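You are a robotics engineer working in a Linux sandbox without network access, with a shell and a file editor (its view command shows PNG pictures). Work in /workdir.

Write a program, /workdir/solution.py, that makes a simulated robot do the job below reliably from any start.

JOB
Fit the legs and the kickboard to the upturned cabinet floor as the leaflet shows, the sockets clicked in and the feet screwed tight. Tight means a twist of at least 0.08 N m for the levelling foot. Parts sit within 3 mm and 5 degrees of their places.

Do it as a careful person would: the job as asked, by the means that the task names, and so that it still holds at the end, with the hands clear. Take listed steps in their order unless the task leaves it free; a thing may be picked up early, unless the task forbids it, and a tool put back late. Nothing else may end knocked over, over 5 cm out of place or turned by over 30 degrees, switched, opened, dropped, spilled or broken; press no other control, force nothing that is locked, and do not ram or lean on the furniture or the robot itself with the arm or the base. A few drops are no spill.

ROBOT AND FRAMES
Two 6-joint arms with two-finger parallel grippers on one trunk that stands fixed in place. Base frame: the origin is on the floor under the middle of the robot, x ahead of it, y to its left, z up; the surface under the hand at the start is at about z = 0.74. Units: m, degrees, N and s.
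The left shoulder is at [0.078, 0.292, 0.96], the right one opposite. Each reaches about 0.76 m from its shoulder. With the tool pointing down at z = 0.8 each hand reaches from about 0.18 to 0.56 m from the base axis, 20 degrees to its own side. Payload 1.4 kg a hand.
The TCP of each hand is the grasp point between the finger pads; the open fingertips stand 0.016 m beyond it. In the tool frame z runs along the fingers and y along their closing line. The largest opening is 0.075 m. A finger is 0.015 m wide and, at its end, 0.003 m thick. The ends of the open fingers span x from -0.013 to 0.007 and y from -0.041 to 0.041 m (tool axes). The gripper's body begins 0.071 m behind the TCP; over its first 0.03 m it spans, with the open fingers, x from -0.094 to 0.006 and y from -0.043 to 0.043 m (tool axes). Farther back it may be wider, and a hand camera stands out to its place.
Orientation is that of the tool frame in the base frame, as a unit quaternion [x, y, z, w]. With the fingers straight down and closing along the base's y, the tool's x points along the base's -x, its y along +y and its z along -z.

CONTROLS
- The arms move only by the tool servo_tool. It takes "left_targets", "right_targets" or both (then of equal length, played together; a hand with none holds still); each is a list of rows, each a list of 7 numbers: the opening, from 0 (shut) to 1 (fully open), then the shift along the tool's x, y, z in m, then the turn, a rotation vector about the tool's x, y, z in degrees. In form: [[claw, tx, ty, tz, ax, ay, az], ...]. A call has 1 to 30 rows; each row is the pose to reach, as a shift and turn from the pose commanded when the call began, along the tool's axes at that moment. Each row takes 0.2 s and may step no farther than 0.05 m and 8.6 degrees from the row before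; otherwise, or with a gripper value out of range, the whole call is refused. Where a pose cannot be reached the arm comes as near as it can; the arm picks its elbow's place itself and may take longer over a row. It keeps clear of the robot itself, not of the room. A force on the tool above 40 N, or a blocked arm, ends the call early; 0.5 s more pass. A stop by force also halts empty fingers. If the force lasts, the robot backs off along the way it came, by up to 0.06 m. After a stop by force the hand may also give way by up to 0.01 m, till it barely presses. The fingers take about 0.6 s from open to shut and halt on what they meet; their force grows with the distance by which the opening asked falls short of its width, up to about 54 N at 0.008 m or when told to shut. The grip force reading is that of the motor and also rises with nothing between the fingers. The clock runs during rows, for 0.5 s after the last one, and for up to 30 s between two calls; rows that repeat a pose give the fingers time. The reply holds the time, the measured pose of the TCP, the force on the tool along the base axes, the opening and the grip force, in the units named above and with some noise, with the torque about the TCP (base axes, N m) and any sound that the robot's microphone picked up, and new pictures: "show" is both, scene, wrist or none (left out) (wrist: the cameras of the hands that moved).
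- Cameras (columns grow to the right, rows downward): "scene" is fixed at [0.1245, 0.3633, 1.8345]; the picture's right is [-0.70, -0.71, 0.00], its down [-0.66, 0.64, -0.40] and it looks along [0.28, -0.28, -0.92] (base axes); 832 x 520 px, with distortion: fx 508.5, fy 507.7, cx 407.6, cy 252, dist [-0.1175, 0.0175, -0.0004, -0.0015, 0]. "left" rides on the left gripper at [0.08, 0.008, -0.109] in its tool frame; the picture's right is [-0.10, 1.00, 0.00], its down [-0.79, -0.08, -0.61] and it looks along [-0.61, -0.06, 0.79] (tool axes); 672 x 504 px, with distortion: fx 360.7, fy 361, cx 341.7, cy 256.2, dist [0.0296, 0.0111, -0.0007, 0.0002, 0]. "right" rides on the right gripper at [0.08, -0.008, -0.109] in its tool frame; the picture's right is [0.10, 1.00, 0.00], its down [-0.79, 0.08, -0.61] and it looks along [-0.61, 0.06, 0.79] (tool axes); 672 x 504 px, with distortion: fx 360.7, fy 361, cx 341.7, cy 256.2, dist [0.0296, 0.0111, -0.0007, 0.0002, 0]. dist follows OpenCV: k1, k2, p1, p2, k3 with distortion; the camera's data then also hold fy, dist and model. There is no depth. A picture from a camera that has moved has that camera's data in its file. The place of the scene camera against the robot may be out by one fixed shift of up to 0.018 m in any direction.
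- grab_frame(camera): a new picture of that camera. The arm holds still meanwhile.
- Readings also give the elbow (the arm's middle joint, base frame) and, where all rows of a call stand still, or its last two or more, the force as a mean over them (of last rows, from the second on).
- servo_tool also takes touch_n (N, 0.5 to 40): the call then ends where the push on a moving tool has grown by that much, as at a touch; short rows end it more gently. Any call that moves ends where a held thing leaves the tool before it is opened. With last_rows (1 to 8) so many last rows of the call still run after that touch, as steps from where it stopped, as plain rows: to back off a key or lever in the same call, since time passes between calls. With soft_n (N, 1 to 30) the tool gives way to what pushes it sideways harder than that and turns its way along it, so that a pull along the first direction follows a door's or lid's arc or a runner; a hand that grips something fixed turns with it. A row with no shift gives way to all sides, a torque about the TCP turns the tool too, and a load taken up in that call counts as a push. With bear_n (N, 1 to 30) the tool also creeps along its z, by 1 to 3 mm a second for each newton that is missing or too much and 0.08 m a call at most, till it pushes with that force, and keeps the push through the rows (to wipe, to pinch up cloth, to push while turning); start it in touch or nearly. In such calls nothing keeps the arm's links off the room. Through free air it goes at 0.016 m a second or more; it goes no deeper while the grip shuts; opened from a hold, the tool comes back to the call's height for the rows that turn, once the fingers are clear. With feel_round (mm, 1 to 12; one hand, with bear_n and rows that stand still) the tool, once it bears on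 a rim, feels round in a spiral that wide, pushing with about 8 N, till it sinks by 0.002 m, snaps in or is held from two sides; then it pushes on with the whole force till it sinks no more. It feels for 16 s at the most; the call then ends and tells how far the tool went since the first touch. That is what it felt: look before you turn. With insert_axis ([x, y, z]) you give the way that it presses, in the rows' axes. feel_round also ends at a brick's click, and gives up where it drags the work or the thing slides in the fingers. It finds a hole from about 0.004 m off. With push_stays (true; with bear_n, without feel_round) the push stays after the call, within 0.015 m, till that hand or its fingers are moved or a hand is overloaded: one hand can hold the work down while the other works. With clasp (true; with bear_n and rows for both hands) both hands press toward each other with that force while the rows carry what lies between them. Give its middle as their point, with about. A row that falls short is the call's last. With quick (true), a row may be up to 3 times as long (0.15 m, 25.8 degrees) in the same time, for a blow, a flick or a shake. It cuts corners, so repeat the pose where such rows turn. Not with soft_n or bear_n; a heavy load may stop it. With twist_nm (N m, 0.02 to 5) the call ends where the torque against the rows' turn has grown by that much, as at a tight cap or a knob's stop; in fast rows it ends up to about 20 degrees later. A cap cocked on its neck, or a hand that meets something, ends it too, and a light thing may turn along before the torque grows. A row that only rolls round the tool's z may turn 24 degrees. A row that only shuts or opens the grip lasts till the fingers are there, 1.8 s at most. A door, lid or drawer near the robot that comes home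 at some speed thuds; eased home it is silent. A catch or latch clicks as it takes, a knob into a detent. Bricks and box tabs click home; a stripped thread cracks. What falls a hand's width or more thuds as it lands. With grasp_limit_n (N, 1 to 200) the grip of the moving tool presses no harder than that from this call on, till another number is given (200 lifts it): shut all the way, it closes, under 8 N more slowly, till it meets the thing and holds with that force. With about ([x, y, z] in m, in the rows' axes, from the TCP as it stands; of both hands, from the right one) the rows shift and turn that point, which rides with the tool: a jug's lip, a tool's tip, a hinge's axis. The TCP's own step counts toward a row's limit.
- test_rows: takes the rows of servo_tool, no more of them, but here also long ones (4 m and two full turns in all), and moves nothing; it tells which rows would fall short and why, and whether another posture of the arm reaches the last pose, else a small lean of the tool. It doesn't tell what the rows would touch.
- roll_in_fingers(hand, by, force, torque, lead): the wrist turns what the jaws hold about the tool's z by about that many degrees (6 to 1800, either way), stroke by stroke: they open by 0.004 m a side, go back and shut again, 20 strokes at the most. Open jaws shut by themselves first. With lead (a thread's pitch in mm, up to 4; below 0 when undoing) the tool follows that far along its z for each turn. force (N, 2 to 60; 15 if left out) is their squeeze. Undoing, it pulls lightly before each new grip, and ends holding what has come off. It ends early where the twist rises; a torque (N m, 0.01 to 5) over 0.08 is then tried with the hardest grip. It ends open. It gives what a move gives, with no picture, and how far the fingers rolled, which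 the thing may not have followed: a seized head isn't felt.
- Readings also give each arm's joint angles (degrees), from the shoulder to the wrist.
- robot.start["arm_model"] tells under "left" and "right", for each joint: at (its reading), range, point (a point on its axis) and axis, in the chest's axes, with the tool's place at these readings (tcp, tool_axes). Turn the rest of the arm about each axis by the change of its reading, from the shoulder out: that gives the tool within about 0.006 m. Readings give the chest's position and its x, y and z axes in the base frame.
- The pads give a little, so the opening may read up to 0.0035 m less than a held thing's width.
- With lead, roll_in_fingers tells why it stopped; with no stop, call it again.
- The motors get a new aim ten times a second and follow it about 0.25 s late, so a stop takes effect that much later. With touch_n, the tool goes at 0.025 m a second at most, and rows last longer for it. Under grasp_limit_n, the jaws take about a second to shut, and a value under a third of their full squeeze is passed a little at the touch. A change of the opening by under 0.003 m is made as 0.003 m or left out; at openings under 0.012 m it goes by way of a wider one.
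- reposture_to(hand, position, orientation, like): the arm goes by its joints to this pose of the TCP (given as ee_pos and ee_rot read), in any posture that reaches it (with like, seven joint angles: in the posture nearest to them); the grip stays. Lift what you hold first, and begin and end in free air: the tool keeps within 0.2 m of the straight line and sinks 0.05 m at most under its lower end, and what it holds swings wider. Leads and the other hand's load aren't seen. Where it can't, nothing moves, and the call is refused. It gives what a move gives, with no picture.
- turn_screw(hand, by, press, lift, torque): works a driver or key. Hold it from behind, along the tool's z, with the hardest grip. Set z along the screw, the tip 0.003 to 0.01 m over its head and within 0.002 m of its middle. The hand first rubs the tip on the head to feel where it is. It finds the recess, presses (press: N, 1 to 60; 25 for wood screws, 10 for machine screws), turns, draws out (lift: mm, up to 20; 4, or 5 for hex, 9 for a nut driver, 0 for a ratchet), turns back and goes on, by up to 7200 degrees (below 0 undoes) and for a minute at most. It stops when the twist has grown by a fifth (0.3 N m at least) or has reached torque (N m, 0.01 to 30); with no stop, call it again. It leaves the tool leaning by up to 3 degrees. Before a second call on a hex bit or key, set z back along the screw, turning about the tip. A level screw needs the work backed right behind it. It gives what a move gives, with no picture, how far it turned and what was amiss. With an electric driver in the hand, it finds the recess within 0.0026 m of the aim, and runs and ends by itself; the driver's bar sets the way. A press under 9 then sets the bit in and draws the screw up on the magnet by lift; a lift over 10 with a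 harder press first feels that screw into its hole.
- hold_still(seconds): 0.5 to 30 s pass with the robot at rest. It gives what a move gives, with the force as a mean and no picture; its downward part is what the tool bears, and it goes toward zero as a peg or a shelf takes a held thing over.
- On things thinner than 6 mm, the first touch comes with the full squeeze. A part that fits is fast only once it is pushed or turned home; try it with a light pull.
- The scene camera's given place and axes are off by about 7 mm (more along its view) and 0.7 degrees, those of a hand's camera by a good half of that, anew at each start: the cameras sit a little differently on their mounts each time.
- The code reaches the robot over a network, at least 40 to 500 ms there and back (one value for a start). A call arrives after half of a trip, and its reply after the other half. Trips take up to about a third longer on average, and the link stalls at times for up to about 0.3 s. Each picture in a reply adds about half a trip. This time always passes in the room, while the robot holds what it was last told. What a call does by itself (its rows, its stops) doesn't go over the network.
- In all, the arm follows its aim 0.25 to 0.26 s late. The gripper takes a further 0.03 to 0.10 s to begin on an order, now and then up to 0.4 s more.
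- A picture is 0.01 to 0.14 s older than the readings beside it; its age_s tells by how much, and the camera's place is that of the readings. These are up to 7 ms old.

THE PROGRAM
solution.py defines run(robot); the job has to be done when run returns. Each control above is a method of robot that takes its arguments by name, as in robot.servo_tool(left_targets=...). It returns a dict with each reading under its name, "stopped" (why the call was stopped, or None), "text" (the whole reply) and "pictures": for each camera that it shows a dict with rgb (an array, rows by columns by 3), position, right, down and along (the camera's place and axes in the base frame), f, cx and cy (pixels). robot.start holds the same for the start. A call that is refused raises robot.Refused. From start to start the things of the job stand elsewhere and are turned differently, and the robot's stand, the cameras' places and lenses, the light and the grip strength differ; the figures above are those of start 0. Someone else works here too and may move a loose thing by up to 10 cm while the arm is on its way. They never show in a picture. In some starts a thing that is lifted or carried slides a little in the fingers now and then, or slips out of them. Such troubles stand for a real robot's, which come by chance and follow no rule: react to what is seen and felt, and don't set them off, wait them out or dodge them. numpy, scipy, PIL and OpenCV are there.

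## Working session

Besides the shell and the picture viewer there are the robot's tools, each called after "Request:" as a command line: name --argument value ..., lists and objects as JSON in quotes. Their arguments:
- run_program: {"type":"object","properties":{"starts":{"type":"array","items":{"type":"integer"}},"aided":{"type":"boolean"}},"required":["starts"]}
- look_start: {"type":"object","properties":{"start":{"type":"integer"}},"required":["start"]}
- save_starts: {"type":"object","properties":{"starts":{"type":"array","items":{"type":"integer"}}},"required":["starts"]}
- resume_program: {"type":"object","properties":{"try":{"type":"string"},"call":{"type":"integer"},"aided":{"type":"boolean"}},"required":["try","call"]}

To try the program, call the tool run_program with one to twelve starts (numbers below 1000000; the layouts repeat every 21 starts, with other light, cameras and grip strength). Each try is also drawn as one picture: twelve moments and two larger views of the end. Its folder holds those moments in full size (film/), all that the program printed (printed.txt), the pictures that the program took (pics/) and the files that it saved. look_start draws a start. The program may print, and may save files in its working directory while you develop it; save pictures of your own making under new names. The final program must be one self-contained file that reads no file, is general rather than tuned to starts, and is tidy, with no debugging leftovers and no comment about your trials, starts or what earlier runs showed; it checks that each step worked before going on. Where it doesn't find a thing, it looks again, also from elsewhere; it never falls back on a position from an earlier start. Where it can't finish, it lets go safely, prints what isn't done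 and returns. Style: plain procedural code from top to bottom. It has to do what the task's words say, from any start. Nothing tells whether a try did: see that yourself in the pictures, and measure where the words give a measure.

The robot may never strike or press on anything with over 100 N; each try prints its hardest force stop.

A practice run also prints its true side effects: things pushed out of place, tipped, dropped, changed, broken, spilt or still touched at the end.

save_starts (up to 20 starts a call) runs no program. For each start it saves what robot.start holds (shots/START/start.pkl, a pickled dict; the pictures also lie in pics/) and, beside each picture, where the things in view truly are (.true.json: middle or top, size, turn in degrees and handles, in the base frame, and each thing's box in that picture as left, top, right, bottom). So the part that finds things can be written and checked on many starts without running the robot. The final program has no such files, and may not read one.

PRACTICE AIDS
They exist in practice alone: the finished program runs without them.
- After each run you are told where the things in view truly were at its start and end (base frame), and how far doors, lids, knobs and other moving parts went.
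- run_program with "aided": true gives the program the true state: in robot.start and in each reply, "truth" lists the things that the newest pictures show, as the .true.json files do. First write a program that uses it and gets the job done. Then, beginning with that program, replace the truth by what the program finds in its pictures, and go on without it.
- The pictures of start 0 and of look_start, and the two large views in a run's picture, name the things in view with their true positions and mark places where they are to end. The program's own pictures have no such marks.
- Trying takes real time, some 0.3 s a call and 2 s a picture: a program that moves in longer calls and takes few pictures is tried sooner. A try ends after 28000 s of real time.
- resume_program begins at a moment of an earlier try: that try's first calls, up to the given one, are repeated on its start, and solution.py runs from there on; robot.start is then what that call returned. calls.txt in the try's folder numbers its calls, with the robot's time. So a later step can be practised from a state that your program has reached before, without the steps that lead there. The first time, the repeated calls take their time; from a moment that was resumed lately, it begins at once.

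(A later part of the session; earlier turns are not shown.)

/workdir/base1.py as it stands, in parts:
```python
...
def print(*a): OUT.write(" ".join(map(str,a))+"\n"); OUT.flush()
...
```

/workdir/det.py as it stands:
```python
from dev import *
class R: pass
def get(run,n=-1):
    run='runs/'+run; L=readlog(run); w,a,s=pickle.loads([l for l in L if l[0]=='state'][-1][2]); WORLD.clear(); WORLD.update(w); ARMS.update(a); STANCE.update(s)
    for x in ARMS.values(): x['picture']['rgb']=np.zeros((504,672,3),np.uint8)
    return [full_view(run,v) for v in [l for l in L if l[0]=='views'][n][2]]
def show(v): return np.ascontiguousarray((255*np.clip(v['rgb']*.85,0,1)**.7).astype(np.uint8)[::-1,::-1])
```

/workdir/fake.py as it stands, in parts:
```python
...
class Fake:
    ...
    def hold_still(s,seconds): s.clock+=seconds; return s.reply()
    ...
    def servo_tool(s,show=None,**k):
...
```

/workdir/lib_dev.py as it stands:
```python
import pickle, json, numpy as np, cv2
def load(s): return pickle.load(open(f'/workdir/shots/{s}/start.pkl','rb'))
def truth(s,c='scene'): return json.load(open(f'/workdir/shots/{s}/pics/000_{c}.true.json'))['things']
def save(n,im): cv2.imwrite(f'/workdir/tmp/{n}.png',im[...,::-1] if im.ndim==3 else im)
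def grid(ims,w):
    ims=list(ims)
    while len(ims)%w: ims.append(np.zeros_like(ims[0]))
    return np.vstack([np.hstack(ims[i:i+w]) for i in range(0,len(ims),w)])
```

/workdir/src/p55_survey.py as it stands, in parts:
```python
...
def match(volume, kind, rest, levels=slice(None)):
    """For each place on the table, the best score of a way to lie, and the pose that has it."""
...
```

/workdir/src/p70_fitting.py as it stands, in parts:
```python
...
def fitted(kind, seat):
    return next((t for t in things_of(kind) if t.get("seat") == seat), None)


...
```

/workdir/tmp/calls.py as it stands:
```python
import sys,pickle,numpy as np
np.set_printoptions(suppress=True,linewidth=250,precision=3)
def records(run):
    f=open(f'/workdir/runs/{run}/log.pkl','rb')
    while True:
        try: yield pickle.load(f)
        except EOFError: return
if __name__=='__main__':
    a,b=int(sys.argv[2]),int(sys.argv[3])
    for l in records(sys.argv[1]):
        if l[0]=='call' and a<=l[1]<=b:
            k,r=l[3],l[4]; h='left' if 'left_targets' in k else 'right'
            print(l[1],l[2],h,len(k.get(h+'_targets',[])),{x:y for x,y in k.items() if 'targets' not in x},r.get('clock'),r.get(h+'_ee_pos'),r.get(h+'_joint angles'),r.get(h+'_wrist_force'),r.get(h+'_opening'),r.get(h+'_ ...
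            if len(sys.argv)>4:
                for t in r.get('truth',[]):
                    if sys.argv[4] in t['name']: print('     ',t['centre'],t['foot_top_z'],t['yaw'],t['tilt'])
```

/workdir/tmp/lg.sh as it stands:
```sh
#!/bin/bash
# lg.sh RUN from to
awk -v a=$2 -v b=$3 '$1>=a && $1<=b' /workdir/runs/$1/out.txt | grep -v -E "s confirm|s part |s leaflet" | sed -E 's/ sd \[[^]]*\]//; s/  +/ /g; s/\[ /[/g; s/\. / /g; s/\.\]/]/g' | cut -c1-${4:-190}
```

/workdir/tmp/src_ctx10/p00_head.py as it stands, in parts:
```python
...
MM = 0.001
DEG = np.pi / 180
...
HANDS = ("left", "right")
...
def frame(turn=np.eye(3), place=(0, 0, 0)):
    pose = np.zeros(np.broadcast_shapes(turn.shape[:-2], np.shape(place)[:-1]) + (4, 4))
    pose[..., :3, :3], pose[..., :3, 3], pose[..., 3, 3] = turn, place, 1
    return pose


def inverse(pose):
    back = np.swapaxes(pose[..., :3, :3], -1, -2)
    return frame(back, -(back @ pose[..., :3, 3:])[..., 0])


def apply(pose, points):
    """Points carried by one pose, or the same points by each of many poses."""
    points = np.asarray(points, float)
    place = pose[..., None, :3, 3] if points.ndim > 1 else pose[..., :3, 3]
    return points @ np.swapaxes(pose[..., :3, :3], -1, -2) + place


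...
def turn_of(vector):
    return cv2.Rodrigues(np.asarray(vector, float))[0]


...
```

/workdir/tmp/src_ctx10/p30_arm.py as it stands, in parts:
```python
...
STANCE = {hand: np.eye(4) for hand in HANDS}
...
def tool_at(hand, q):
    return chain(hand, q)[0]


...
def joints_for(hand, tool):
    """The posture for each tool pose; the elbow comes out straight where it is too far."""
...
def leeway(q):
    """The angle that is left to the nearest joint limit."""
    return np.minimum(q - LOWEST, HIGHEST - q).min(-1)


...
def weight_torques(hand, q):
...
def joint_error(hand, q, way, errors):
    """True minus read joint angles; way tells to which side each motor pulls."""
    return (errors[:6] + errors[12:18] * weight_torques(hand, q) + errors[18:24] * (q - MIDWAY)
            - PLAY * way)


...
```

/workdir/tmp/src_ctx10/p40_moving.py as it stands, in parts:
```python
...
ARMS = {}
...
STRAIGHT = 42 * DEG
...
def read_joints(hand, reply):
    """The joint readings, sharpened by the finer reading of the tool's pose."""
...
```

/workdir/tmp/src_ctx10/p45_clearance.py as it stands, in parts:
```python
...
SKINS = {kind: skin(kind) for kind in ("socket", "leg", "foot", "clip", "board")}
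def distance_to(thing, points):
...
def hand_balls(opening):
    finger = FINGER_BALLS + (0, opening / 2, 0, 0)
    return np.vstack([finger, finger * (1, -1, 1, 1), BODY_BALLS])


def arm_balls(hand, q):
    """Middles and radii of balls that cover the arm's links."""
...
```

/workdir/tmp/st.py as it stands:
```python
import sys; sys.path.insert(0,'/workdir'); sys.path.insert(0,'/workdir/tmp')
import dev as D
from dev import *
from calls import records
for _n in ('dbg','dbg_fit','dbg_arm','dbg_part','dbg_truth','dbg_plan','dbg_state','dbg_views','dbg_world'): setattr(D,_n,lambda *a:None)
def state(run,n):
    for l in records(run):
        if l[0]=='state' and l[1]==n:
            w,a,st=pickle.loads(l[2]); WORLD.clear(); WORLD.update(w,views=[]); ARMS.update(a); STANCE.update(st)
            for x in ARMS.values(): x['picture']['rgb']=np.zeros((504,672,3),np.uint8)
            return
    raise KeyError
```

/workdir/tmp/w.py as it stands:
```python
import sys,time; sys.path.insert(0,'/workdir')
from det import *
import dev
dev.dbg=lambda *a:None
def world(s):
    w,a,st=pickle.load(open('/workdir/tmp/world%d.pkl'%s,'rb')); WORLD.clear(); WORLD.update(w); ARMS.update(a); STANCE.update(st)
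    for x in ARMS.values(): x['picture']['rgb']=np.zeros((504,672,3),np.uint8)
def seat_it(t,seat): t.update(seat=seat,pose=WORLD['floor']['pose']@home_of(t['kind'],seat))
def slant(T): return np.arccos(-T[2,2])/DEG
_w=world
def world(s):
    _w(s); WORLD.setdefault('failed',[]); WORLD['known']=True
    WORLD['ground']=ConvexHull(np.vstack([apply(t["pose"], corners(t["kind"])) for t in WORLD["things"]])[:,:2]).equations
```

```bash
cd /workdir; export OMP_NUM_THREADS=1 OPENBLAS_NUM_THREADS=1; cat > tmp/q1.py <<'E'
from st import *
last=None
for l in records('034_start18'):
    if l[0]=='call' and l[1]>=478:
        tr=[t for t in l[4].get('truth',[]) if t['name']=='leg socket' and abs(t['centre'][0]-.323)<.02 and t['centre'][1]>.2]
        if tr:
            s=(tr[0]['centre'],tr[0]['foot_top_z'],tr[0]['tilt'])
            if s!=last: print(l[1],s,l[4].get('heard'))
            last=s
state('034_start18',470)
for l in records('034_start18'):
    if l[0]=='call' and l[1] in (480,481,482):
        print(l[1],l[4]['clock'],l[4]['text'][:600])
        rows=np.array(l[3]['right_targets']); print(rows[:,1:].round(3))
E
cd tmp; python3 q1.py; ls ../runs/034_start18; ls ../runs/034_start18/film
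```

```text
478 ([0.325, 0.248, 0.765], [0.746, 0.784], 0) None
481 ([0.322, 0.249, 0.768], [0.746, 0.791], 7) None
534 ([0.322, 0.249, 0.768], [0.746, 0.79], 6) None
535 ([0.322, 0.249, 0.768], [0.746, 0.79], 5) None
536 ([0.323, 0.249, 0.768], [0.746, 0.789], 5) None
537 ([0.324, 0.249, 0.766], [0.747, 0.785], 1) None
538 ([0.324, 0.249, 0.766], [0.747, 0.785], 0) None
577 ([0.324, 0.249, 0.766], [0.747, 0.785], 1) None
578 ([0.324, 0.249, 0.766], [0.747, 0.785], 0) None
583 ([0.324, 0.249, 0.766], [0.747, 0.785], 1) None
590 ([0.324, 0.248, 0.766], [0.747, 0.785], 0) None
595 ([0.324, 0.249, 0.766], [0.747, 0.785], 0) None
637 ([0.324, 0.248, 0.766], [0.747, 0.785], 0) None
480 1350.0 clock: 1350.0
left_ee_pos: [0.2792, 0.463, 1.2865]
left_ee_rot: [-0.262, 0.765, 0.186, 0.558]
left_wrist_force: [0.7, 1.5, 4.2]
left_wrist_torque: [-0.07, 0.08, -0.1]
left_opening: 0.075
left_grasp_force: 0.0
left_joint angles: [-36.0, -25.0, 0.0, 75.1, 57.8, 91.2, 0.9]
left_elbow: [-0.0141, 0.2461, 1.1989]
right_ee_pos: [0.5861, -0.0903, 0.856]
right_ee_rot: [-0.533, 0.769, 0.175, 0.306]
right_wrist_force: [-0.5, -0.9, -3.4]
right_wrist_torque: [0.07, -0.15, 0.06]
right_opening: 0.0527
right_grasp_force: 53.4
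right_joint angles: [16.2, 51.1, 0.0, 64.5, 34.0, 60.5, -45.1]
right_elbow: [0.2769,
[[-0.024 -0.005 -0.024  1.    -1.062 -0.81 ]
 [-0.029 -0.005 -0.03   1.004 -1.065 -0.813]
 [-0.034 -0.006 -0.036  1.008 -1.069 -0.817]
 [-0.04  -0.006 -0.043  1.013 -1.074 -0.82 ]
 [-0.045 -0.006 -0.049  1.017 -1.078 -0.823]
 [-0.05  -0.006 -0.055  1.021 -1.082 -0.827]
 [-0.055 -0.007 -0.061  1.025 -1.086 -0.83 ]
 [-0.055 -0.007 -0.061  1.025 -1.086 -0.83 ]]
481 1357.0 clock: 1357.0
left_ee_pos: [0.2791, 0.4631, 1.2862]
left_ee_rot: [-0.262, 0.765, 0.186, 0.558]
left_wrist_force: [0.4, -0.2, 3.6]
left_mean force: [0.7, 0.55, 3.25]
left_wrist_torque: [-0.05, 0.09, -0.12]
left_opening: 0.075
left_grasp_force: 0.0
left_joint angles: [-36.0, -25.0, 0.0, 75.2, 57.8, 91.2, 0.9]
left_elbow: [-0.0141, 0.2461, 1.1989]
right_ee_pos: [0.2575, 0.2994, 0.9442]
right_ee_rot: [-0.485, 0.787, 0.189, 0.331]
right_wrist_force: [-2.9, -11.4, -3.5]
right_mean force: [-3.95, -11.71, -3.19]
right_wrist_torque: [0.07, -0.13, -0.02]
right_opening: 0.0527
right_grasp_force: 53.7
rig
[[ 0.004 -0.001  0.006 -0.662  0.683  0.452]
 [ 0.012  0.002  0.012 -2.28   2.335  1.723]
 [-0.004 -0.002 -0.002 -2.267  2.321  1.712]
 [-0.022 -0.005 -0.023 -2.249  2.303  1.698]
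 [-0.043 -0.004 -0.049 -2.23   2.284  1.683]
 [-0.063  0.014 -0.041 -1.925  3.21   1.825]
 [-0.085  0.025 -0.026 -0.457  1.945  0.82 ]
 [-0.1    0.043 -0.015 -0.359  2.145  0.895]
 [-0.101  0.066  0.001 -1.299  3.858  1.741]
 [-0.114  0.084  0.011 -1.106  3.927  1.797]
 [-0.126  0.102  0.02  -0.898  3.905  1.878]
 [-0.139  0.123  0.029 -0.668  3.782  1.995]
 [-0.153  0.148  0.038 -0.404  3.51   2.175]
 [-0.169  0.18   0.049 -0.106  2.999  2.464]
 [-0.185  0.215  0.058  0.15   2.274  2.851]
 [-0.197  0.246  0.064  0.311  1.48   3.274]
 [-0.206  0.27   0.068  0.384  0.799  3.643]
 [-0.213  0.291  0.071  0.407  0.172  3.99 ]
 [-0.22   0.312  0.073  0.393 -0.505  4.374]
 [-0.227  0.338  0.075  0.322 -1.372  4.882]
 [-0.234  0.365  0.076  0.18  -2.331  5.466]
 [-0.239  0.391  0.076 -0.027 -3.306  6.085]
 [-0.244  0.418  0.075 -0.312 -4.339  6.771]
 [-0.248  0.444  0.073 -0.652 -5.343  7.47 ]
 [-0.241  0.448  0.078 -0.507 -2.755  7.209]
 [-0.233  0.449  0.085 -0.391 -1.162  6.998]
 [-0.233  0.449  0.085 -0.391 -1.162  6.998]
 [-0.233  0.449  0.085 -0.391 -1.162  6.998]
 [-0.233  0.449  0.085 -0.391 -1.162  6.998]
 [-0.233  0.449  0.085 -0.391 -1.162  6.998]]
482 1357.9 clock: 1357.9
left_ee_pos: [0.2791, 0.4631, 1.2861]
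left_ee_rot: [-0.262, 0.765, 0.186, 0.558]
left_wrist_force: [1.7, 1.6, 3.5]
left_mean force: [0.51, 0.34, 4.04]
left_wrist_torque: [-0.04, 0.06, -0.07]
left_opening: 0.075
left_grasp_force: 0.0
left_joint angles: [-36.1, -25.0, 0.0, 75.2, 57.8, 91.2, 0.9]
left_elbow: [-0.0141, 0.2461, 1.1989]
right_ee_pos: [0.2577, 0.2995, 0.9443]
right_ee_rot: [-0.485, 0.787, 0.189, 0.332]
right_wrist_force: [-4.2, -11.6, -2.0]
right_mean force: [-3.72, -12.1, -3.51]
right_wrist_torque: [0.04, -0.12, -0.01]
right_opening: 0.0527
right_grasp_force: 54.0
righ
[[0. 0. 0. 0. 0. 0.]]
calls.txt
film
film.png
fits
log.pkl
out.txt
pics
printed.txt
solution.py
00_0s.png
01_57s.png
02_112s.png
03_188s.png
04_325s.png
05_504s.png
06_692s.png
07_906s.png
08_1121s.png
09_1382s.png
10_1702s.png
11_2011s.png
```

```bash
cd /workdir; export OMP_NUM_THREADS=1 OPENBLAS_NUM_THREADS=1; cat dev.py | head -30; cat > tmp/q1.py <<'E'
from st import *
state('034_start18',470)
R={l[1]:l for l in records('034_start18') if l[0]=='call' and 478<=l[1]<=483}
h='right'
q0=read_joints(h,R[480][4]); q1=read_joints(h,R[481][4])
print((q0/DEG).round(1),(q1/DEG).round(1))
rows=np.array(R[481][3]['right_targets'])
fit=[l for l in records('034_start18') if l[0]=='fit' and l[1]==482][0]
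grip=inverse(fit[3][0]['tool'])@fit[6]['pose']
print(grip)
leg=fitted('leg',0); print(leg['pose'][:3,3])
for a0 in (q0+np.array([.4,1.5,-1,-1.,1,-.8])*DEG*0,):
    T0=tool_at(h,a0)
    for r in rows:
        T=T0@frame(turn_of(r[4:]*DEG),r[1:4]); q=joints_for(h,T)
        qt=q+joint_error(h,q,0,ARMS[h]['errors']); Tt=tool_at(h,qt)
        foot=apply(Tt@grip,SKINS['foot']); b=hand_balls(.053); hb=apply(Tt,b[:,:3]); am,ar=arm_balls(h,qt)
        print((q/DEG).round(0),((Tt@grip)[:3,3]/MM).round(),'foot %.0f hand %.0f arm %.0f'%(distance_to(leg,foot).min()/MM,(distance_to(leg,hb)-b[:,3]).min()/MM,(distance_to(leg,am)-ar).min()/MM))
E
cd tmp; python3 q1.py
```

```text
import glob as _g, pickle, json, sys
from lib_dev import *
for _f in sorted(_g.glob('/workdir/src/p*.py')): exec(compile(open(_f).read(),_f,'exec'))
np.set_printoptions(suppress=True,linewidth=200,precision=2)
def rep_cam(p):
    U,_,V=np.linalg.svd(np.array([p['right'],p['down'],p['along']]).T); return frame(U@V,p['position'])
def rep_tool(r,h): return frame(Rotation.from_quat(r[h+'_ee_rot']).as_matrix(),r[h+'_ee_pos'])
def draw(view,things,others=(),scale=3,crop=True,size=None,gamma=.7):
    pts,n,c=visible_edges(view,list(things),list(others),2,1.5); U=project(view,pts)
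    im=(255*np.clip(colours_of(view)*.85,0,1)**gamma).astype(np.uint8)
    if crop:
        m=project(view,apply(things[0]['pose'],np.vstack([p['points'] for p in SHAPES[things[0]['kind']]]))); lo,hi=m.min(0),m.max(0); c=(lo+hi)/2; half=min(max(hi-lo)/2+12,330); scale=(size or 380)/2/half; o=c-half; sz=(size or 380,)*2
    else: o=np.zeros(2); sz=(int(im.shape[1]*scale),int(im.shape[0]*scale))
    im=cv2.warpAffine(im,np.array([[scale,0,-o[0]*scale],[0,scale,-o[1]*scale]]),sz,flags=cv2.INTER_CUBIC)
    for u in (U-o)*scale: cv2.circle(im,(int(u[0]*16),int(u[1]*16)),10,(255,0,0),-1,cv2.LINE_AA,4)
    return im
def readlog(run):
    f=open(f'/workdir/{run}/log.pkl','rb'); out=[]
    while True:
        try: out.append(pickle.load(f))
        except EOFError: return out
_PM={}
def pic_file(run,call):
    import glob
    if run not in _PM:
        m={}
        for c in ('left','right','scene'):
            fs=sorted(glob.glob(f'/workdir/{run}/pics/*_{c}.png'),key=lambda f:int(f.split('/')[-1].split('_')[0]))
            ns=[0]+[l[1] for l in readlog(run) if l[0]=='call' and c in l[4].get('pictures',{})]
            m.update({(n,c):f for n,f in zip(ns,fs)})
[ 16.2  51.1  64.5  34.   60.5 -45.1] [73.6 60.1 31.1 44.5 98.6  6.8]
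[[-0.287 -0.707 -0.647  0.036]
 [-0.921  0.389 -0.016  0.001]
 [ 0.262  0.591 -0.763  0.049]
 [ 0.     0.     0.     1.   ]]
[0.318 0.246 0.762]
[ 16.  53.  62.  35.  61. -45.] [ 575. -102.  781.] foot 390 hand 374 arm 439
[ 16.  56.  59.  39.  61. -45.] [ 571. -103.  772.] foot 389 hand 373 arm 438
[ 16.  56.  54.  44.  61. -45.] [ 574. -102.  793.] foot 390 hand 378 arm 446
[ 16.  55.  48.  50.  61. -45.] [ 575. -102.  821.] foot 391 hand 386 arm 458
[ 16.  55.  41.  57.  61. -45.] [ 572. -103.  854.] foot 393 hand 389 arm 472
[ 19.  55.  40.  57.  63. -42.] [562. -79. 860.] foot 368 hand 364 arm 450
[ 23.  55.  41.  54.  65. -39.] [565. -51. 862.] foot 347 hand 343 arm 427
[ 25.  55.  41.  52.  66. -36.] [556. -29. 861.] foot 324 hand 320 arm 406
[ 28.  55.  43.  51.  68. -34.] [538. -11. 849.] foot 298 hand 294 arm 381
[ 31.  55.  43.  50.  70. -31.] [528.   9. 848.] foot 277 hand 272 arm 361
[ 33.  54.  44.  49.  71. -29.] [517.  29. 848.] foot 255 hand 250 arm 342
[ 36.  54.  44.  48.  73. -26.] [505.  51. 848.] foot 231 hand 226 arm 322
[ 40.  54.  44.  46.  75. -23.] [489.  75. 848.] foot 203 hand 198 arm 300
[ 44.  54.  45.  45.  77. -19.] [468. 104. 849.] foot 168 hand 163 arm 275
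[ 48.  54.  45.  43.  80. -15.] [444. 133. 849.] foot 133 hand 129 arm 252
[ 51.  54.  45.  42.  82. -12.] [422. 158. 850.] foot 102 hand 98 arm 235
[54. 54. 46. 41. 84. -9.] [404. 176. 851.] foot 80 hand 76 arm 224
[56. 53. 46. 40. 85. -7.] [388. 191. 852.] foot 62 hand 60 arm 217
[59. 53. 46. 39. 87. -5.] [372. 205. 853.] foot 42 hand 47 arm 210
[62. 53. 46. 38. 88. -2.] [352. 222. 855.] foot 16 hand 42 arm 205
[64. 53. 46. 37. 90.  0.] [330. 238. 856.] foot -0 hand 44 arm 203
[67. 53. 47. 36. 92.  3.] [308. 253. 858.] foot 1 hand 46 arm 203
[70. 53. 47. 35. 93.  6.] [285. 268. 860.] foot 13 hand 48 arm 205
[73. 53. 47. 34. 95.  8.] [263. 280. 862.] foot 39 hand 53 arm 209
[73. 56. 42. 38. 95.  8.] [257. 277. 854.] foot 41 hand 47 arm 206
[73. 58. 40. 40. 95.  8.] [256. 274. 844.] foot 38 hand 38 arm 197
[73. 58. 40. 40. 95.  8.] [256. 274. 844.] foot 38 hand 38 arm 197
[73. 58. 40. 40. 95.  8.] [256. 274. 844.] foot 38 hand 38 arm 197
[73. 58. 40. 40. 95.  8.] [256. 274. 844.] foot 38 hand 38 arm 197
[73. 58. 40. 40. 95.  8.] [256. 274. 844.] foot 38 hand 38 arm 197
```

```bash
cd /workdir; export OMP_NUM_THREADS=1 OPENBLAS_NUM_THREADS=1; cat > tmp/q1.py <<'E'
from st import *
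state('034_start18',470)
R={l[1]:l for l in records('034_start18') if l[0]=='call' and 478<=l[1]<=483}
h='right'
aim=read_joints(h,R[479][4])+np.array([0.2,0.9,-0.6,-0.9,0.8,0.6])*DEG
r=np.array(R[480][3]['right_targets'])[-1]
aim=joints_for(h,tool_at(h,aim)@frame(turn_of(r[4:]*DEG),r[1:4]))
q0=read_joints(h,R[480][4]); q1=read_joints(h,R[481][4])
print((aim/DEG).round(1),(q0/DEG).round(1),(q1/DEG).round(1))
print(ARMS[h]['drag'].T/DEG)
rows=np.array(R[481][3]['right_targets'])
fit=[l for l in records('034_start18') if l[0]=='fit' and l[1]==482][0]
grip=inverse(fit[3][0]['tool'])@fit[6]['pose']
leg=fitted('leg',0); print(leg['pose'][:3,3])
T0=tool_at(h,aim)
for r in rows:
        T=T0@frame(turn_of(r[4:]*DEG),r[1:4]); q=joints_for(h,T)
        qt=q+joint_error(h,q,0,ARMS[h]['errors']); Tt=tool_at(h,qt)
        foot=apply(Tt@grip,SKINS['foot']); b=hand_balls(.053); hb=apply(Tt,b[:,:3]); am,ar=arm_balls(h,qt)
        print((q/DEG).round(1),((Tt@grip)[:3,3]/MM).round(),'foot %.0f hand %.0f arm %.0f'%(distance_to(leg,foot).min()/MM,(distance_to(leg,hb)-b[:,3]).min()/MM,(distance_to(leg,am)-ar).min()/MM))
E
cd tmp; python3 q1.py
```

```text
[ 16.4  48.5  63.3  35.3  61.3 -44.4] [ 16.2  51.1  64.5  34.   60.5 -45.1] [73.6 60.1 31.1 44.5 98.6  6.8]
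[[ 0.015 -0.131 -0.14  -0.412  0.294  0.21 ]
 [ 0.422  1.32   1.041  1.091  0.979  0.697]]
[0.318 0.246 0.762]
[ 16.4  50.3  61.2  36.6  61.3 -44.5] [ 582. -100.  810.] foot 392 hand 380 arm 447
[ 16.4  53.   57.6  40.2  61.3 -44.5] [ 578. -101.  800.] foot 391 hand 379 arm 446
[ 16.4  53.2  52.4  45.1  61.3 -44.5] [ 580. -100.  822.] foot 392 hand 385 arm 455
[ 16.4  53.4  45.7  51.7  61.3 -44.5] [ 580. -100.  850.] foot 394 hand 390 arm 467
[ 16.4  53.6  37.7  59.4  61.3 -44.5] [ 576. -102.  883.] foot 398 hand 394 arm 478
[ 19.7  53.7  36.   60.   63.8 -41.3] [567. -78. 888.] foot 374 hand 370 arm 461
[ 22.9  53.8  36.1  56.4  65.8 -38.4] [569. -49. 890.] foot 353 hand 349 arm 439
[ 25.7  53.9  36.1  55.4  67.6 -35.8] [561. -27. 889.] foot 331 hand 327 arm 419
[ 28.5  54.   38.2  54.4  69.3 -33.3] [544.  -9. 877.] foot 305 hand 300 arm 393
[ 31.1  54.1  38.2  53.4  71.  -30.9] [534.  11. 876.] foot 283 hand 279 arm 375
[ 33.8  54.2  38.3  52.4  72.7 -28.4] [524.  32. 875.] foot 262 hand 257 arm 356
[ 36.7  54.3  38.3  51.4  74.5 -25.8] [511.  53. 875.] foot 239 hand 234 arm 337
[ 40.   54.4  38.4  50.2  76.6 -22.8] [496.  78. 874.] foot 211 hand 207 arm 316
[ 44.   54.5  38.4  48.7  79.1 -19.1] [475. 107. 874.] foot 178 hand 174 arm 291
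[ 48.2  54.6  38.5  47.2  81.7 -15.3] [452. 137. 874.] foot 144 hand 140 arm 269
[ 51.8  54.7  38.6  45.9  84.  -12. ] [430. 162. 875.] foot 115 hand 112 arm 252
[54.5 54.8 38.6 44.9 85.7 -9.5] [412. 180. 875.] foot 91 hand 92 arm 242
[56.8 54.9 38.6 44.  87.2 -7.4] [396. 195. 875.] foot 70 hand 78 arm 234
[59.1 55.  38.7 43.2 88.6 -5.3] [380. 209. 876.] foot 50 hand 68 arm 228
[61.8 55.1 38.7 42.2 90.3 -2.8] [360. 226. 876.] foot 29 hand 63 arm 223
[64.7 55.1 38.8 41.2 92.1 -0.2] [338. 243. 877.] foot 20 hand 64 arm 220
[67.4 55.2 38.8 40.2 93.8  2.3] [317. 258. 878.] foot 21 hand 67 arm 219
[70.2 55.3 38.8 39.2 95.6  4.8] [294. 273. 879.] foot 25 hand 68 arm 220
[72.8 55.4 38.9 38.2 97.2  7.2] [271. 286. 880.] foot 42 hand 71 arm 223
[73.1 59.2 32.  43.9 97.4  7.5] [267. 283. 873.] foot 40 hand 64 arm 220
[73.1 61.7 28.8 46.2 97.5  7.5] [266. 280. 862.] foot 36 hand 54 arm 211
[73.1 61.7 28.8 46.2 97.5  7.5] [266. 280. 862.] foot 36 hand 54 arm 211
[73.1 61.7 28.8 46.2 97.5  7.5] [266. 280. 862.] foot 36 hand 54 arm 211
[73.1 61.7 28.8 46.2 97.5  7.5] [266. 280. 862.] foot 36 hand 54 arm 211
[73.1 61.7 28.8 46.2 97.5  7.5] [266. 280. 862.] foot 36 hand 54 arm 211
```

```bash
cd /workdir; export OMP_NUM_THREADS=1 OPENBLAS_NUM_THREADS=1; cat > tmp/mk10.py <<'E'
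import sys
from calls import records
n=int(sys.argv[1])
rows=[l[3]['right_targets'] for l in records('034_start18') if l[0]=='call' and l[1]==481][0]
open('/workdir/solution.py','w').write('''
ROWS=%r
def show(r):
    print(r['clock'],r['right_ee_pos'],r['right_joint angles'],r['right_wrist_force'],r['stopped'])
    for t in r.get('truth',[]):
        if t['name']=='levelling foot' and t['foot_top_z'][0]>.83 or t['name']=='cabinet leg' and t['centre'][0]<.35 and t['centre'][1]>.2: print('  ',t['name'],t['centre'],t['foot_top_z'],t['tilt'])
def run(robot):
    show(robot.start)
    print(robot.test_rows(right_targets=ROWS)['text'][:700])
    show(robot.servo_tool(right_targets=ROWS[:%d]))
    show(robot.hold_still(seconds=1))
'''%([[round(x,5) for x in r] for r in rows],n))
E
cd tmp; python3 mk10.py 18; grep -n "^48[01]" ../runs/034_start18/calls.txt | cut -c1-200
```

```text
480:480 1350.0 s servo_tool
481:481 1357.0 s servo_tool
```

Request:
resume_program --try "034_start18" --call 480 --aided true

```text
start 18: the program ran to its end; ended at 1357 s after 3 calls; force stops 0; side effects: lg foot3 is still touched; picture: runs/035_start18/film.png
truly, at the start (base frame, m): cabinet floor middle [0.397, 0.132, 0.748], turned -91.0 degrees; cabinet leg middle [0.622, 0.19, 0.787], turned -128.0 degrees; cabinet leg middle [0.336, 0.519, 0.787], turned -82.0 degrees; cabinet leg middle [0.663, 0.288, 0.787], turned -92.0 degrees; cabinet leg middle [0.601, 0.543, 0.787], turned 1.0 degrees; plinth clip middle [0.281, -0.124, 0.748], turned 120.0 degrees; plinth clip middle [0.376, -0.161, 0.748], turned -156.0 degrees; green kickboard middle [0.559, 0.13, 0.803], turned -90.0 degrees; leg socket middle [0.65, 0.356, 0.759], turned 86.0 degrees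; levelling foot middle [0.455, -0.14, 0.784], turned -90.0 degrees; leg socket middle [0.298, 0.39, 0.759], turned -2.0 degrees; levelling foot middle [0.402, -0.052, 0.772], turned -105.0 degrees; leg socket middle [0.493, 0.399, 0.759], turned -9.0 degrees; levelling foot middle [0.24, -0.219, 0.772], turned -115.0 degrees; leg socket middle [0.389, 0.419, 0.759], turned -51.0 degrees; levelling foot middle [0.588, -0.095, 0.772], turned -26.0 degrees
truly, at the end (base frame, m): cabinet floor middle [0.397, 0.132, 0.748], turned -91.0 degrees; cabinet leg middle [0.325, 0.248, 0.809], turned -91.0 degrees; cabinet leg middle [0.319, 0.018, 0.809], turned 180.0 degrees; cabinet leg middle [0.446, 0.015, 0.808], turned 178.0 degrees; cabinet leg middle [0.453, 0.245, 0.809], turned -93.0 degrees; plinth clip middle [0.463, 0.245, 0.792], turned -91.0 degrees; plinth clip middle [0.457, 0.015, 0.792], turned -90.0 degrees; green kickboard middle [0.559, 0.13, 0.803], turned -90.0 degrees; levelling foot middle [0.446, 0.015, 0.858], turned -63.0 degrees; leg socket middle [0.32, 0.018, 0.765], turned -91.0 degrees; levelling foot middle [0.453, 0.245, 0.858], turned -63.0 degrees; leg socket middle [0.325, 0.248, 0.765], turned -1.0 degrees; levelling foot middle [0.24, -0.219, 0.772], turned -115.0 degrees; leg socket middle [0.452, 0.245, 0.765], turned -91.0 degrees; levelling foot middle [0.398, 0.196, 0.891], turned -28.0 degrees
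1350.0 [0.5863, -0.0902, 0.856] [16.2, 51.1, 0.0, 64.5, 34.0, 60.5, -45.1] [0.0, -0.5, -3.6] None
   cabinet leg [0.325, 0.248, 0.809] [0.761, 0.856] 0
every row is in reach
1354.6 [0.3877, 0.2121, 0.9349] [56.8, 56.0, 0.0, 38.7, 45.6, 85.6, -8.6] [3.4, 4.0, 1.0] None
   cabinet leg [0.325, 0.248, 0.809] [0.761, 0.856] 0
   levelling foot [0.397, 0.197, 0.891] [0.857, 0.926] 4
1356.4 [0.3881, 0.2119, 0.9349] [56.9, 56.0, 0.0, 38.7, 45.6, 86.1, -8.1] [1.5, 2.8, 0.6] None
   cabinet leg [0.325, 0.248, 0.809] [0.761, 0.856] 0
   levelling foot [0.398, 0.196, 0.891] [0.857, 0.926] 4
```

```bash
cd /workdir; export OMP_NUM_THREADS=1 OPENBLAS_NUM_THREADS=1; cat > tmp/q2.py <<'E'
from st import *
import glob
for run in ['034_start18','034_start7','034_start11','034_start15','034_start17','034_start19','034_start20','034_start0','034_start2']:
    for h in HANDS: STANCE[h]=np.eye(4)
    aim={h:None for h in HANDS}; data={h:[] for h in HANDS}; lastq={}
    for l in records(run):
        if l[0]!='call': continue
        name,k,r=l[2],l[3],l[4]
        if name=='reposture_to':
            h=k['hand']; aim[h]=joints_for(h,frame(Rotation.from_quat(k['orientation']).as_matrix(),k['position']))
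            if aim[h][2]<STRAIGHT: aim[h]=None
        elif name=='servo_tool':
            h='left' if 'left_targets' in k else 'right'
            q=np.array(r[h+'_joint angles'])[[0,1,3,4,5,6]]*DEG
            if aim[h] is not None:
                rows=np.array(k[h+'_targets']); T=tool_at(h,aim[h])
                A=np.array([joints_for(h,T@frame(turn_of(x[4:]*DEG),x[1:4])) for x in rows])
                if r['stopped'] or A[:,2].min()<STRAIGHT or leeway(A).min()<0 or any('out of reach' in x for x in r): aim[h]=None
                else:
                    P=np.vstack([aim[h],A]); aim[h]=A[-1]
                    if len(rows)>3 and np.abs(A[-1]-A[-2]).max()<1e-4 and r[h+'_grasp_force']<5:
                        d=P[-1]-P[max(-len(P),-8)]; mv=q-lastq[h]
                        data[h].append(np.r_[(A[-1]-q)/DEG,np.where((np.abs(d)>1*DEG)&(np.sign(mv)==np.sign(d))&(np.abs(mv)>.5*DEG),np.sign(d),0),weight_torques(h,q)])
            lastq[h]=q
    for h in HANDS:
        D_=np.array(data[h]); out=[]
        for j in (1,2,3):
            m=D_[:,6+j]!=0; s=D_[m,6+j]; t=np.abs(D_[m,12+j]); t0=t-(8,4,1)[j-1]
            X=np.c_[np.ones(m.sum()),t0,s,s*t0]; c=np.linalg.lstsq(X,D_[m,j],rcond=None)[0]
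            out.append('J%d n%d %s r%.2f'%(j+1,m.sum(),c.round(2),np.std(D_[m,j]-X@c)))
        print(run[4:],h[0],*out)
E
cd tmp; python3 q2.py
```

```text
start18 l J2 n69 [-0.2  -0.03  1.6   0.12] r0.19 J3 n67 [-0.22  0.04  0.98  0.01] r0.29 J4 n65 [-0.05 -0.05  1.3   0.56] r0.25
start18 r J2 n26 [ 0.   -0.05  1.56  0.09] r0.32 J3 n22 [-0.54  0.12  0.72  0.38] r0.41 J4 n22 [-0.08  0.06  1.11 -0.34] r0.32
start7 l J2 n84 [-0.6   0.02  1.39  0.17] r0.53 J3 n80 [ 0.13 -0.08  1.17 -0.23] r0.83 J4 n89 [ 0.09  0.17  1.3  -0.17] r0.67
start7 r J2 n29 [-0.19 -0.03  1.57  0.13] r0.16 J3 n28 [-0.07 -0.2   0.75  0.28] r0.25 J4 n32 [ 0.01 -0.14  1.09  0.02] r0.23
start11 l J2 n57 [-0.23 -0.03  1.43  0.14] r0.19 J3 n58 [-0.2   0.06  1.1  -0.01] r0.26 J4 n51 [-0.05 -0.01  1.23  0.1 ] r0.23
start11 r J2 n46 [-0.25 -0.03  1.55  0.12] r0.21 J3 n47 [-0.32  0.08  0.96  0.04] r0.33 J4 n40 [-0.06 -0.2   0.98 -0.09] r0.30
start15 l J2 n36 [-0.12 -0.05  1.34  0.15] r0.33 J3 n34 [-0.54  0.26  1.17 -0.16] r0.31 J4 n36 [0.17 0.1  1.48 0.27] r0.22
start15 r J2 n60 [-0.21 -0.01  1.54  0.14] r0.23 J3 n61 [-0.08 -0.26  0.76  0.24] r0.34 J4 n53 [0.11 0.04 1.02 0.14] r0.30
start17 l J2 n28 [-0.19 -0.02  1.43  0.12] r0.21 J3 n27 [ 0.02 -0.23  0.92  0.06] r0.33 J4 n27 [0.03 0.16 1.53 0.47] r0.30
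start17 r J2 n45 [-0.08 -0.03  1.5   0.12] r0.16 J3 n42 [-0.34 -0.37  0.77  0.01] r0.54 J4 n47 [ 0.23  0.19  1.03 -0.11] r0.26
start19 l J2 n51 [-0.19 -0.05  1.49  0.15] r0.34 J3 n53 [-0.15 -0.02  0.86  0.09] r0.21 J4 n54 [-0.15 -0.19  1.48  0.18] r0.21
start19 r J2 n37 [-0.24 -0.04  1.64  0.13] r0.17 J3 n36 [-0.27  0.07  1.04  0.04] r0.26 J4 n36 [0.01 0.02 1.61 0.34] r0.21
start20 l J2 n52 [-0.08 -0.04  1.41  0.13] r0.35 J3 n55 [-0.13 -0.05  0.72  0.19] r0.50 J4 n56 [-0.01  0.13  1.14  0.33] r0.46
start20 r J2 n56 [-0.48 -0.08  1.51  0.12] r0.37 J3 n51 [0.09 0.2  0.96 0.18] r0.71 J4 n58 [-0.12  0.07  1.28  0.24] r0.51
start0 l J2 n57 [-0.28 -0.02  1.49  0.14] r0.18 J3 n57 [-0.05 -0.03  0.8   0.13] r0.27 J4 n59 [-0.16 -0.12  0.95 -0.02] r0.19
start0 r J2 n59 [-0.34 -0.02  1.41  0.17] r0.22 J3 n59 [-0.29  0.16  1.13 -0.12] r0.38 J4 n51 [ 0.26  0.31  0.86 -0.09] r0.20
start2 l J2 n115 [-0.19 -0.02  1.56  0.13] r0.24 J3 n111 [ 0.03 -0.23  0.78  0.24] r0.32 J4 n105 [0.01 0.02 1.3  0.23] r0.31
start2 r J2 n80 [-0.15 -0.01  1.41  0.13] r0.21 J3 n75 [-0.17 -0.14  0.93  0.28] r0.30 J4 n70 [-0.1  -0.14  1.4   0.07] r0.22
```

```bash
cd /workdir; export OMP_NUM_THREADS=1 OPENBLAS_NUM_THREADS=1; cat tmp/j3.py | head -30; cat tmp/pl.py; cat > tmp/q3.py <<'E'
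import re,glob,sys
sys.path.insert(0,'/workdir/tmp')
from calls import records
for d in sorted(glob.glob('/workdir/runs/03[234]_start*'),key=lambda s:int(s.split('start')[1])):
    run=d.split('/')[-1]; J={}
    for l in records(run):
        if l[0]=='call':
            k=l[3]; h='left' if 'left_targets' in k or k.get('hand')=='left' else 'right'
            J[l[1]]=l[4][h+'_joint angles'][3]
    picks=[];fits=[];last=None
    for l in open(d+'/out.txt'):
        m=re.search(r'PLAN (\w+) .* \[(.*?)\]( to .*)?$',l)
        if ' PLAN ' in l:
            v=re.findall(r'\[(.*?)\]',l)[2].split(); j=float(v[2]); kind=l.split()[3]
            if j<46: picks.append('%s%d'%(kind[0],j))
        m=re.match(r'(\d+) \S+ hover (\w+) 0',l)
        if m and J[int(m[1])]<50: fits.append('%s%d'%(m[2][0],J[int(m[1])]))
    print(run,'picks',*picks,'| fits',*fits)
E
cd tmp; python3 q3.py
```

```text
import glob,re,numpy as np
from calls import records
rows=[]
for d in sorted(glob.glob('/workdir/runs/03[34]_start*')):
    run=d.split('/')[-1]
    try: J={l[1]:l[4] for l in records(run) if l[0]=='call'}
    except Exception as e: continue
    plan=None
    for s in open(d+'/out.txt'):
        w=s.split()
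        if len(w)>3 and w[2]=='PLAN': plan=float(re.findall(r'\[([^\]]*)\]',s)[2].split()[2]); kind=w[3]; k=0
        if ' poised ' in s or ' at grasp ' in s:
            e=np.array(re.search(r'err \[([^\]]*)\]',s).group(1).split(),float); h='left' if ' l tcp' in s else 'right'
            if kind!='board': rows.append((' poised ' in s,plan,J[max(k for k in J if k<=int(w[0]) and h+'_joint angles' in J[k])][h+'_joint angles'][3],np.linalg.norm(e[:3]),e[2]))
R=np.array(rows)
for name,m in (('poised',R[:,0]==1),('grasp',R[:,0]==0)):
    for lo,hi in ((0,34),(34,38),(38,42),(42,46),(46,52),(52,65),(65,90),(90,180)):
        x=R[m&(R[:,1]>=lo)&(R[:,1]<hi)]
        if len(x): print(name,lo,hi,len(x),'J3 read %.0f'%np.median(x[:,2]-x[:,1]),'err med %.1f p90 %.1f max %.1f'%(np.median(x[:,3]),np.percentile(x[:,3],90),x[:,3].max()),'zmin %.1f'%x[:,4].min())
from w import *
for s in map(int,sys.argv[1:]):
    world(s); t0=time.time(); out=''; WORLD['slack']=0.
    for kind in STEPS:
        for k in range(12):
            seats=free_seats(kind); loose=[t for t in things_of(kind) if 'seat' not in t]
            if not seats or not loose: break
            try: p=next_move(kind,seats)
            except RuntimeError:
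                out+=' !!%s%s'%(kind,[(middle_of(t)[:2]/MM).round().tolist() for t in loose])
                for t,x in zip(loose,seats): seat_it(t,x)
                break
            t=p['thing']; T=t['pose']@p['grip']; G=GRIPS[t['kind']]; c=G[1][np.abs(G[0]-p['grip']).sum((1,2)).argmin()]
            out+=' %s%s%s/%.0f%s%s'%(t['kind'][0],p['hand'][0].upper(),p['seat'] if p['seat'] is not None else '_' if p['pose'][2,2]>.9 else '~',slant(T),'' if not c else '*%.0f'%(100*c),'' if not WORLD['slack'] else '(S%.1f)'%WORLD['slack'])
            if p['seat'] is None: t['pose']=p['pose']
            else: seat_it(t,p['seat'])
            if t['kind']=='board' and p['seat'] is None: out+=str((p['pose'][:2,3]/MM).round())+'%.0f'%(yaw_of(p['pose'])/DEG)
    print(s,'%.0fs'%(time.time()-t0),out,flush=True)Traceback (most recent call last):
  File "/workdir/tmp/q3.py", line 9, in <module>
    J[l[1]]=l[4][h+'_joint angles'][3]
            ~~~~^^^^^^^^^^^^^^^^^^^
KeyError: 'right_joint angles'
```

```bash
cd /workdir/tmp; export OMP_NUM_THREADS=1 OPENBLAS_NUM_THREADS=1; sed -i "s/J\[l\[1\]\]=l\[4\]\[h+'_joint angles'\]\[3\]/J[l[1]]=l[4].get(h+'_joint angles',[99]*4)[3]/" q3.py; python3 q3.py; cat w.py; nproc; free -g | head -2
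```

```text
034_start0 picks l43 l43 l43 f44 b19 | fits
032_start0 picks l43 f44 | fits
032_start1 picks s35 f34 b14 f38 | fits
034_start2 picks s32 s39 l45 | fits
032_start2 picks s40 c39 | fits c42 c44 c45 c45 c46 c45 c45 c45 c46 c45 c46 c46 c47 c45 c47 c46 c48 c49 c49 c49 c48 c48 c49 c49 c47 c49 c49 c47 c47 c48 c47 c49 c49 c49 c49
032_start3 picks l44 f29 b14 | fits l48 c45 f42 f47
033_start4 picks l40 c43 b14 | fits s47
033_start5 picks l43 f42 b14 | fits s49 c38 c28 c30 c31 c30 c30 c27 c28 c49
033_start6 picks l31 f45 f33 b14 | fits
034_start7 picks l36 f35 f36 b14 b14 b14 b14 b14 b14 b14 | fits f42
033_start8 picks s41 l44 c36 | fits
032_start9 picks c45 b34 | fits
033_start10 picks b14 | fits
034_start11 picks l43 l45 l45 b29 | fits l46
033_start11 picks l40 l39 l45 b14 l43 | fits s47
032_start12 picks l42 f34 b14 | fits
033_start13 picks l39 b28 | fits
033_start14 picks l41 l41 l39 c44 f35 b14 | fits s48 c38 c42
034_start15 picks s39 l37 l44 b14 | fits s44
033_start15 picks | fits
033_start16 picks s41 f39 b14 | fits
034_start17 picks s41 s34 b14 | fits c47 c47 c47 f48
033_start17 picks | fits
034_start18 picks l45 b17 | fits f48
034_start19 picks l42 l45 b14 | fits s43 s41
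033_start20 picks | fits
034_start20 picks s37 s44 b14 s37 s41 f41 | fits
import sys,time; sys.path.insert(0,'/workdir')
from det import *
import dev
dev.dbg=lambda *a:None
def world(s):
    w,a,st=pickle.load(open('/workdir/tmp/world%d.pkl'%s,'rb')); WORLD.clear(); WORLD.update(w); ARMS.update(a); STANCE.update(st)
    for x in ARMS.values(): x['picture']['rgb']=np.zeros((504,672,3),np.uint8)
def seat_it(t,seat): t.update(seat=seat,pose=WORLD['floor']['pose']@home_of(t['kind'],seat))
def slant(T): return np.arccos(-T[2,2])/DEG
_w=world
def world(s):
    _w(s); WORLD.setdefault('failed',[]); WORLD['known']=True
    WORLD['ground']=ConvexHull(np.vstack([apply(t["pose"], corners(t["kind"])) for t in WORLD["things"]])[:,:2]).equations
1
               total        used        free      shared  buff/cache   available
Mem:               3           0           3           0           0           3
```

```bash
cd /workdir; export OMP_NUM_THREADS=1 OPENBLAS_NUM_THREADS=1; python3 tmp/sm.py 034_start2 | cut -c1-170 | head -14; grep -n "PLAN socket" runs/034_start2/out.txt | head -8 | cut -c1-150
```

```text
== 034_start2
54 200s socket(493,437) l>3 s10 p28 gra2 hov2 lan1 snap
76 282s socket(481,538) l>2 s10 p28 gra1 hov4 lan1 snap
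99 340s socket(325,514) l>1 s10 p28 gra1 hov1 lan1 snap
118 388s socket(579,591) l>0 s25 p30 !stop:the force on the tool passed TROUBLE the left arm was stopped: stopped in row 5 (left h
148 500s socket(581,594) l>0 s27 p38 gra2 hov1 lan1 snap
170 560s leg(660,311) l>3 s30 p61 gra1 hov1 lan1 pus1 TROUBLE the cabinet floor isn't where it was
246 852s socket(366,240) l>0 s10 p28 gra1 !pop, thud TROUBLE the cabinet floor isn't where it was
329 1226s socket(478,100) l>3 s10 p28 gra1 !pop, thud, thud, thud, thud TROUBLE the cabinet floor isn't where it was
410 1604s socket(314,32) r>1 s10 p28 gra1 !pop TROUBLE the cabinet floor isn't where it was
493 1978s socket(206,205) l>2 s0 p27 gra1 !pop TROUBLE the cabinet floor isn't where it was
573 2360s socket(420,99) l>1 s10 p28 gra3 hov1 lan1 snap
594 2440s socket(543,295) l>2 s15 p28 gra1 hov2 lan1 snap
615 2495s TROUBLE a socket isn't to be found
39:54 200s PLAN socket [493. 437. 760.] tilt 0 left seat 3 slant 10 pad [ 0.  0. 28.] [-17.  52.  79.  41.  90.   1.]
70:76 282s PLAN socket [481. 538. 759.] tilt 0 left seat 2 slant 10 pad [ 0.  0. 28.] [-29.  59.  66.  47.  89. -10.]
103:99 340s PLAN socket [325. 514. 758.] tilt 0 left seat 1 slant 10 pad [ 0.  0. 28.] [-39.  31. 117.  24.  92.   9.]
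128:118 388s PLAN socket [579. 591. 760.] tilt 0 left seat 0 slant 25 pad [ 0.  0. 30.] [-29.  76.  32.  48.  92.   2.]
154:148 500s PLAN socket [581. 594. 759.] tilt 0 left seat 0 slant 27 pad [ 0.  0. 38.] [-29.  73.  39.  43.  91.   1.]
504:246 852s PLAN socket [366. 240. 765.] tilt 0 left seat 0 slant 10 pad [ 0.  0. 28.] [ 11.  26. 123.  23.  92.  16.]
1108:329 1226s PLAN socket [478. 100. 769.] tilt 0 left seat 3 slant 10 pad [ 0.  0. 28.] [26. 53. 74. 45. 91. 11.]
2124:410 1604s PLAN socket [314.  32. 764.] tilt 0 right seat 1 slant 10 pad [ 0.  0. 28.] [53. 43. 90. 37. 90. -2.]
```

```bash
cd /workdir; export OMP_NUM_THREADS=1 OPENBLAS_NUM_THREADS=1; bash tmp/lg.sh 034_start2 118 128 260;  python3 tmp/calls.py 034_start2 119 126 | cut -c1-220; bash tmp/lg.sh 034_start2 148 160 200
```

```text
118 388s fit floor holes 1.00 159 d [1.3 -0.3 1.6 -0.1 -0.4 0.2] at [354.2 27.2 757.6] -80.4 0.4
118 388s fit m socket 1.00 153 d [0.2 0.3 0.3 0.7 0.2 -0.2] at [354.4 27.5 747.9] -80.6 0.6
118 388s seated? socket [-0.3 0.2 0.3 -0.1 0.7 -0.2] -0.16
118 388s truth socket [0.358, 0.012, 0.765] [0.746, 0.785] yaw -173 tilt 1
118 388s STATE step
118 388s PLAN socket [579 591 760] tilt 0 left seat 0 slant 25 pad [0 0 30] [-29 76 32 48 92 2]
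120 397s fit m socket 0.95 153 d [4.9 3.5 -3.2 0.1 0 -0.2] at [584 594.5 737.4] 38.8 0.1
121 397s resync l [0.2 2.4 -0.4 0 0.7 0.5] [-0.1 0.1 -0.2 -0.4 -0.2 0 ]
123 403s fit m socket 0.47 94 d [2.7 -0.9 0.9 -0 -0 0.5] at [586.7 593.6 738.3] 39.3 0.0
123 403s poised 24 l tcp [571.6 587.8 785 ] err [-3.6 -1.3 -11.8 -0.6 1.1 -0 ] lag [0.5 0.7 0.7 -1.3 0.9 0.9] F [-0.3 0.7 1.1] T [-0.1, 0.08, -0.07] o 65.7 0.1
124 403s ! servo_tool {'stopped': 'stopped in row 5 (left hand): the force on the tool passed its limit at 40 N (the readings are from after the stop); the commanded pose is now the measured one', 'stopped in row 5 (left hand)': 'the force on the tool passed i
124 405s TROUBLE the left arm was stopped: stopped in row 5 (left hand): the force on the tool passed its limit at 40 N (the readings are from after the stop); the commanded pose is now the measured one
119 servo_tool left 30 {} 395.5 [0.5894, 0.5748, 0.8343] [-27.0, 67.3, 0.0, 35.8, 47.3, 92.4, 2.9] [-0.1, 0.2, 1.8] 0.0657 0.2
120 servo_tool left 3 {'show': 'wrist'} 397.0 [0.5897, 0.5748, 0.8341] [-27.0, 67.3, 0.0, 35.8, 47.2, 92.4, 2.9] [0.2, -0.3, 2.5] 0.0657 0.1
121 reposture_to right 0 {'hand': 'left', 'position': [0.5914966021513886, 0.575913055616555, 0.8361739535019365], 'orientation': [-0.25514437272750223, 0.9309299889299457, 0.07318647187412801, 0.25082752064117264], 'lik
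122 servo_tool left 6 {} 400.3 [0.5967, 0.5793, 0.8263] [-27.6, 73.5, 0.0, 25.2, 51.6, 89.9, 1.4] [-8.6, -5.3, -0.1] 0.0657 0.1
123 servo_tool left 10 {'show': 'wrist'} 403.3 [0.6002, 0.5711, 0.7948] [-26.2, 76.9, 0.0, 25.3, 49.6, 92.1, 2.5] [-0.9, 0.0, 1.3] 0.0657 0.1
124 servo_tool left 8 {'show': 'wrist'} 405.4 [0.5934, 0.5682, 0.7661] [-26.4, 78.7, 0.0, 27.3, 47.9, 91.9, 2.5] [0.8, 0.8, 2.5] 0.0654 0.0
125 servo_tool left 27 {} 411.9 [0.2828, 0.4392, 1.3075] [-32.4, -27.3, 0.0, 74.7, 55.6, 89.4, 0.6] [1.3, -0.8, 4.7] 0.0657 0.1
126 servo_tool right 18 {'show': 'wrist'} 416.6 [0.3189, -0.5309, 0.9708] [-50.7, 17.2, 0.0, 87.7, 68.8, 81.0, 40.4] [0.1, 0.4, 1.2] 0.075 0.2
148 500s WORLD floor[409, 153, 748] block[549, -157, 760] board[607, 154, 802] stand[604, 157, 755] leaflet[835, -40, 872] foot[365, -86, 773] clip[339, -191, 749] foot[424, -285, 771] leg[578, 481, 7
148 500s STATE step
148 500s PLAN socket [581 594 759] tilt 0 left seat 0 slant 27 pad [0 0 38] [-29 73 39 43 91 1]
149 510s fit m socket 0.98 158 d [1.7 0.6 -1.4 0.1 0 0.1] at [582.3 594.5 738.2] 37.8 0.1
150 510s resync l [-0.4 2.4 -0.8 1 -0.7 0.7] [0 0 -0.2 0.1 0 -0 ]
152 517s fit m socket 0.88 168 d [1.2 0 -1 0 0 -0 ] at [583.6 594.6 737.1] 37.8 0.1
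152 517s poised 16 l tcp [575 590 797.5] err [-0.7 0.1 0.9 -0.1 -0.2 0.2] lag [0.4 1.8 0.7 -1.1 0.9 0.6] F [0.4 0.6 2.7] T [-0.04, 0.11, -0.1] o 65.7 0
153 520s fit m socket 0.82 180 d [1.7 1 0.5 0 0 -0 ] at [585.3 595.6 737.7] 37.7 0.1
153 520s at grasp l tcp [584.6 595.9 783.5] err [4 3.1 1.9 0.9 -1.5 0.2] lag [0.2 1.9 -1.3 0.3 0.8 -0.7] F [-12 -5.5 1 ] T [-0.08, -0.09, 0.0] o 65.7 0
154 522s fit m socket 0.82 177 d [1.5 0.5 0.2 -0 0 0.1] at [586.8 596.1 737.9] 37.8 0.1
154 522s at grasp l tcp [582 594.3 781.9] err [-0.2 1 0.1 0.3 -0.4 0.2] lag [0.2 1.9 -1.4 1.5 0.3 -0.4] F [-10.2 -4.8 0.8] T [0.03, -0.12, 0.03] o 65.7 0
155 525s shut l tcp [582.3 594 782.7] lag [0.1 1 -0.7 0.4 0.4 -0.3] F [-6.8 -3 -0 ] T [-0.04, -0.1, -0.02] o 44.4 56.8
158 536s fit m socket 0.88 155 d [-0 -0.9 0.8 -0.5 -0.1 0.3] at [264.8 216.9 775.7] -79.6 0.9
160 539s resync l [-0.4 0.9 1 -1.1 0.6 0.7] [-0 -0.1 -0.1 0 -0.1 -0 ]
```

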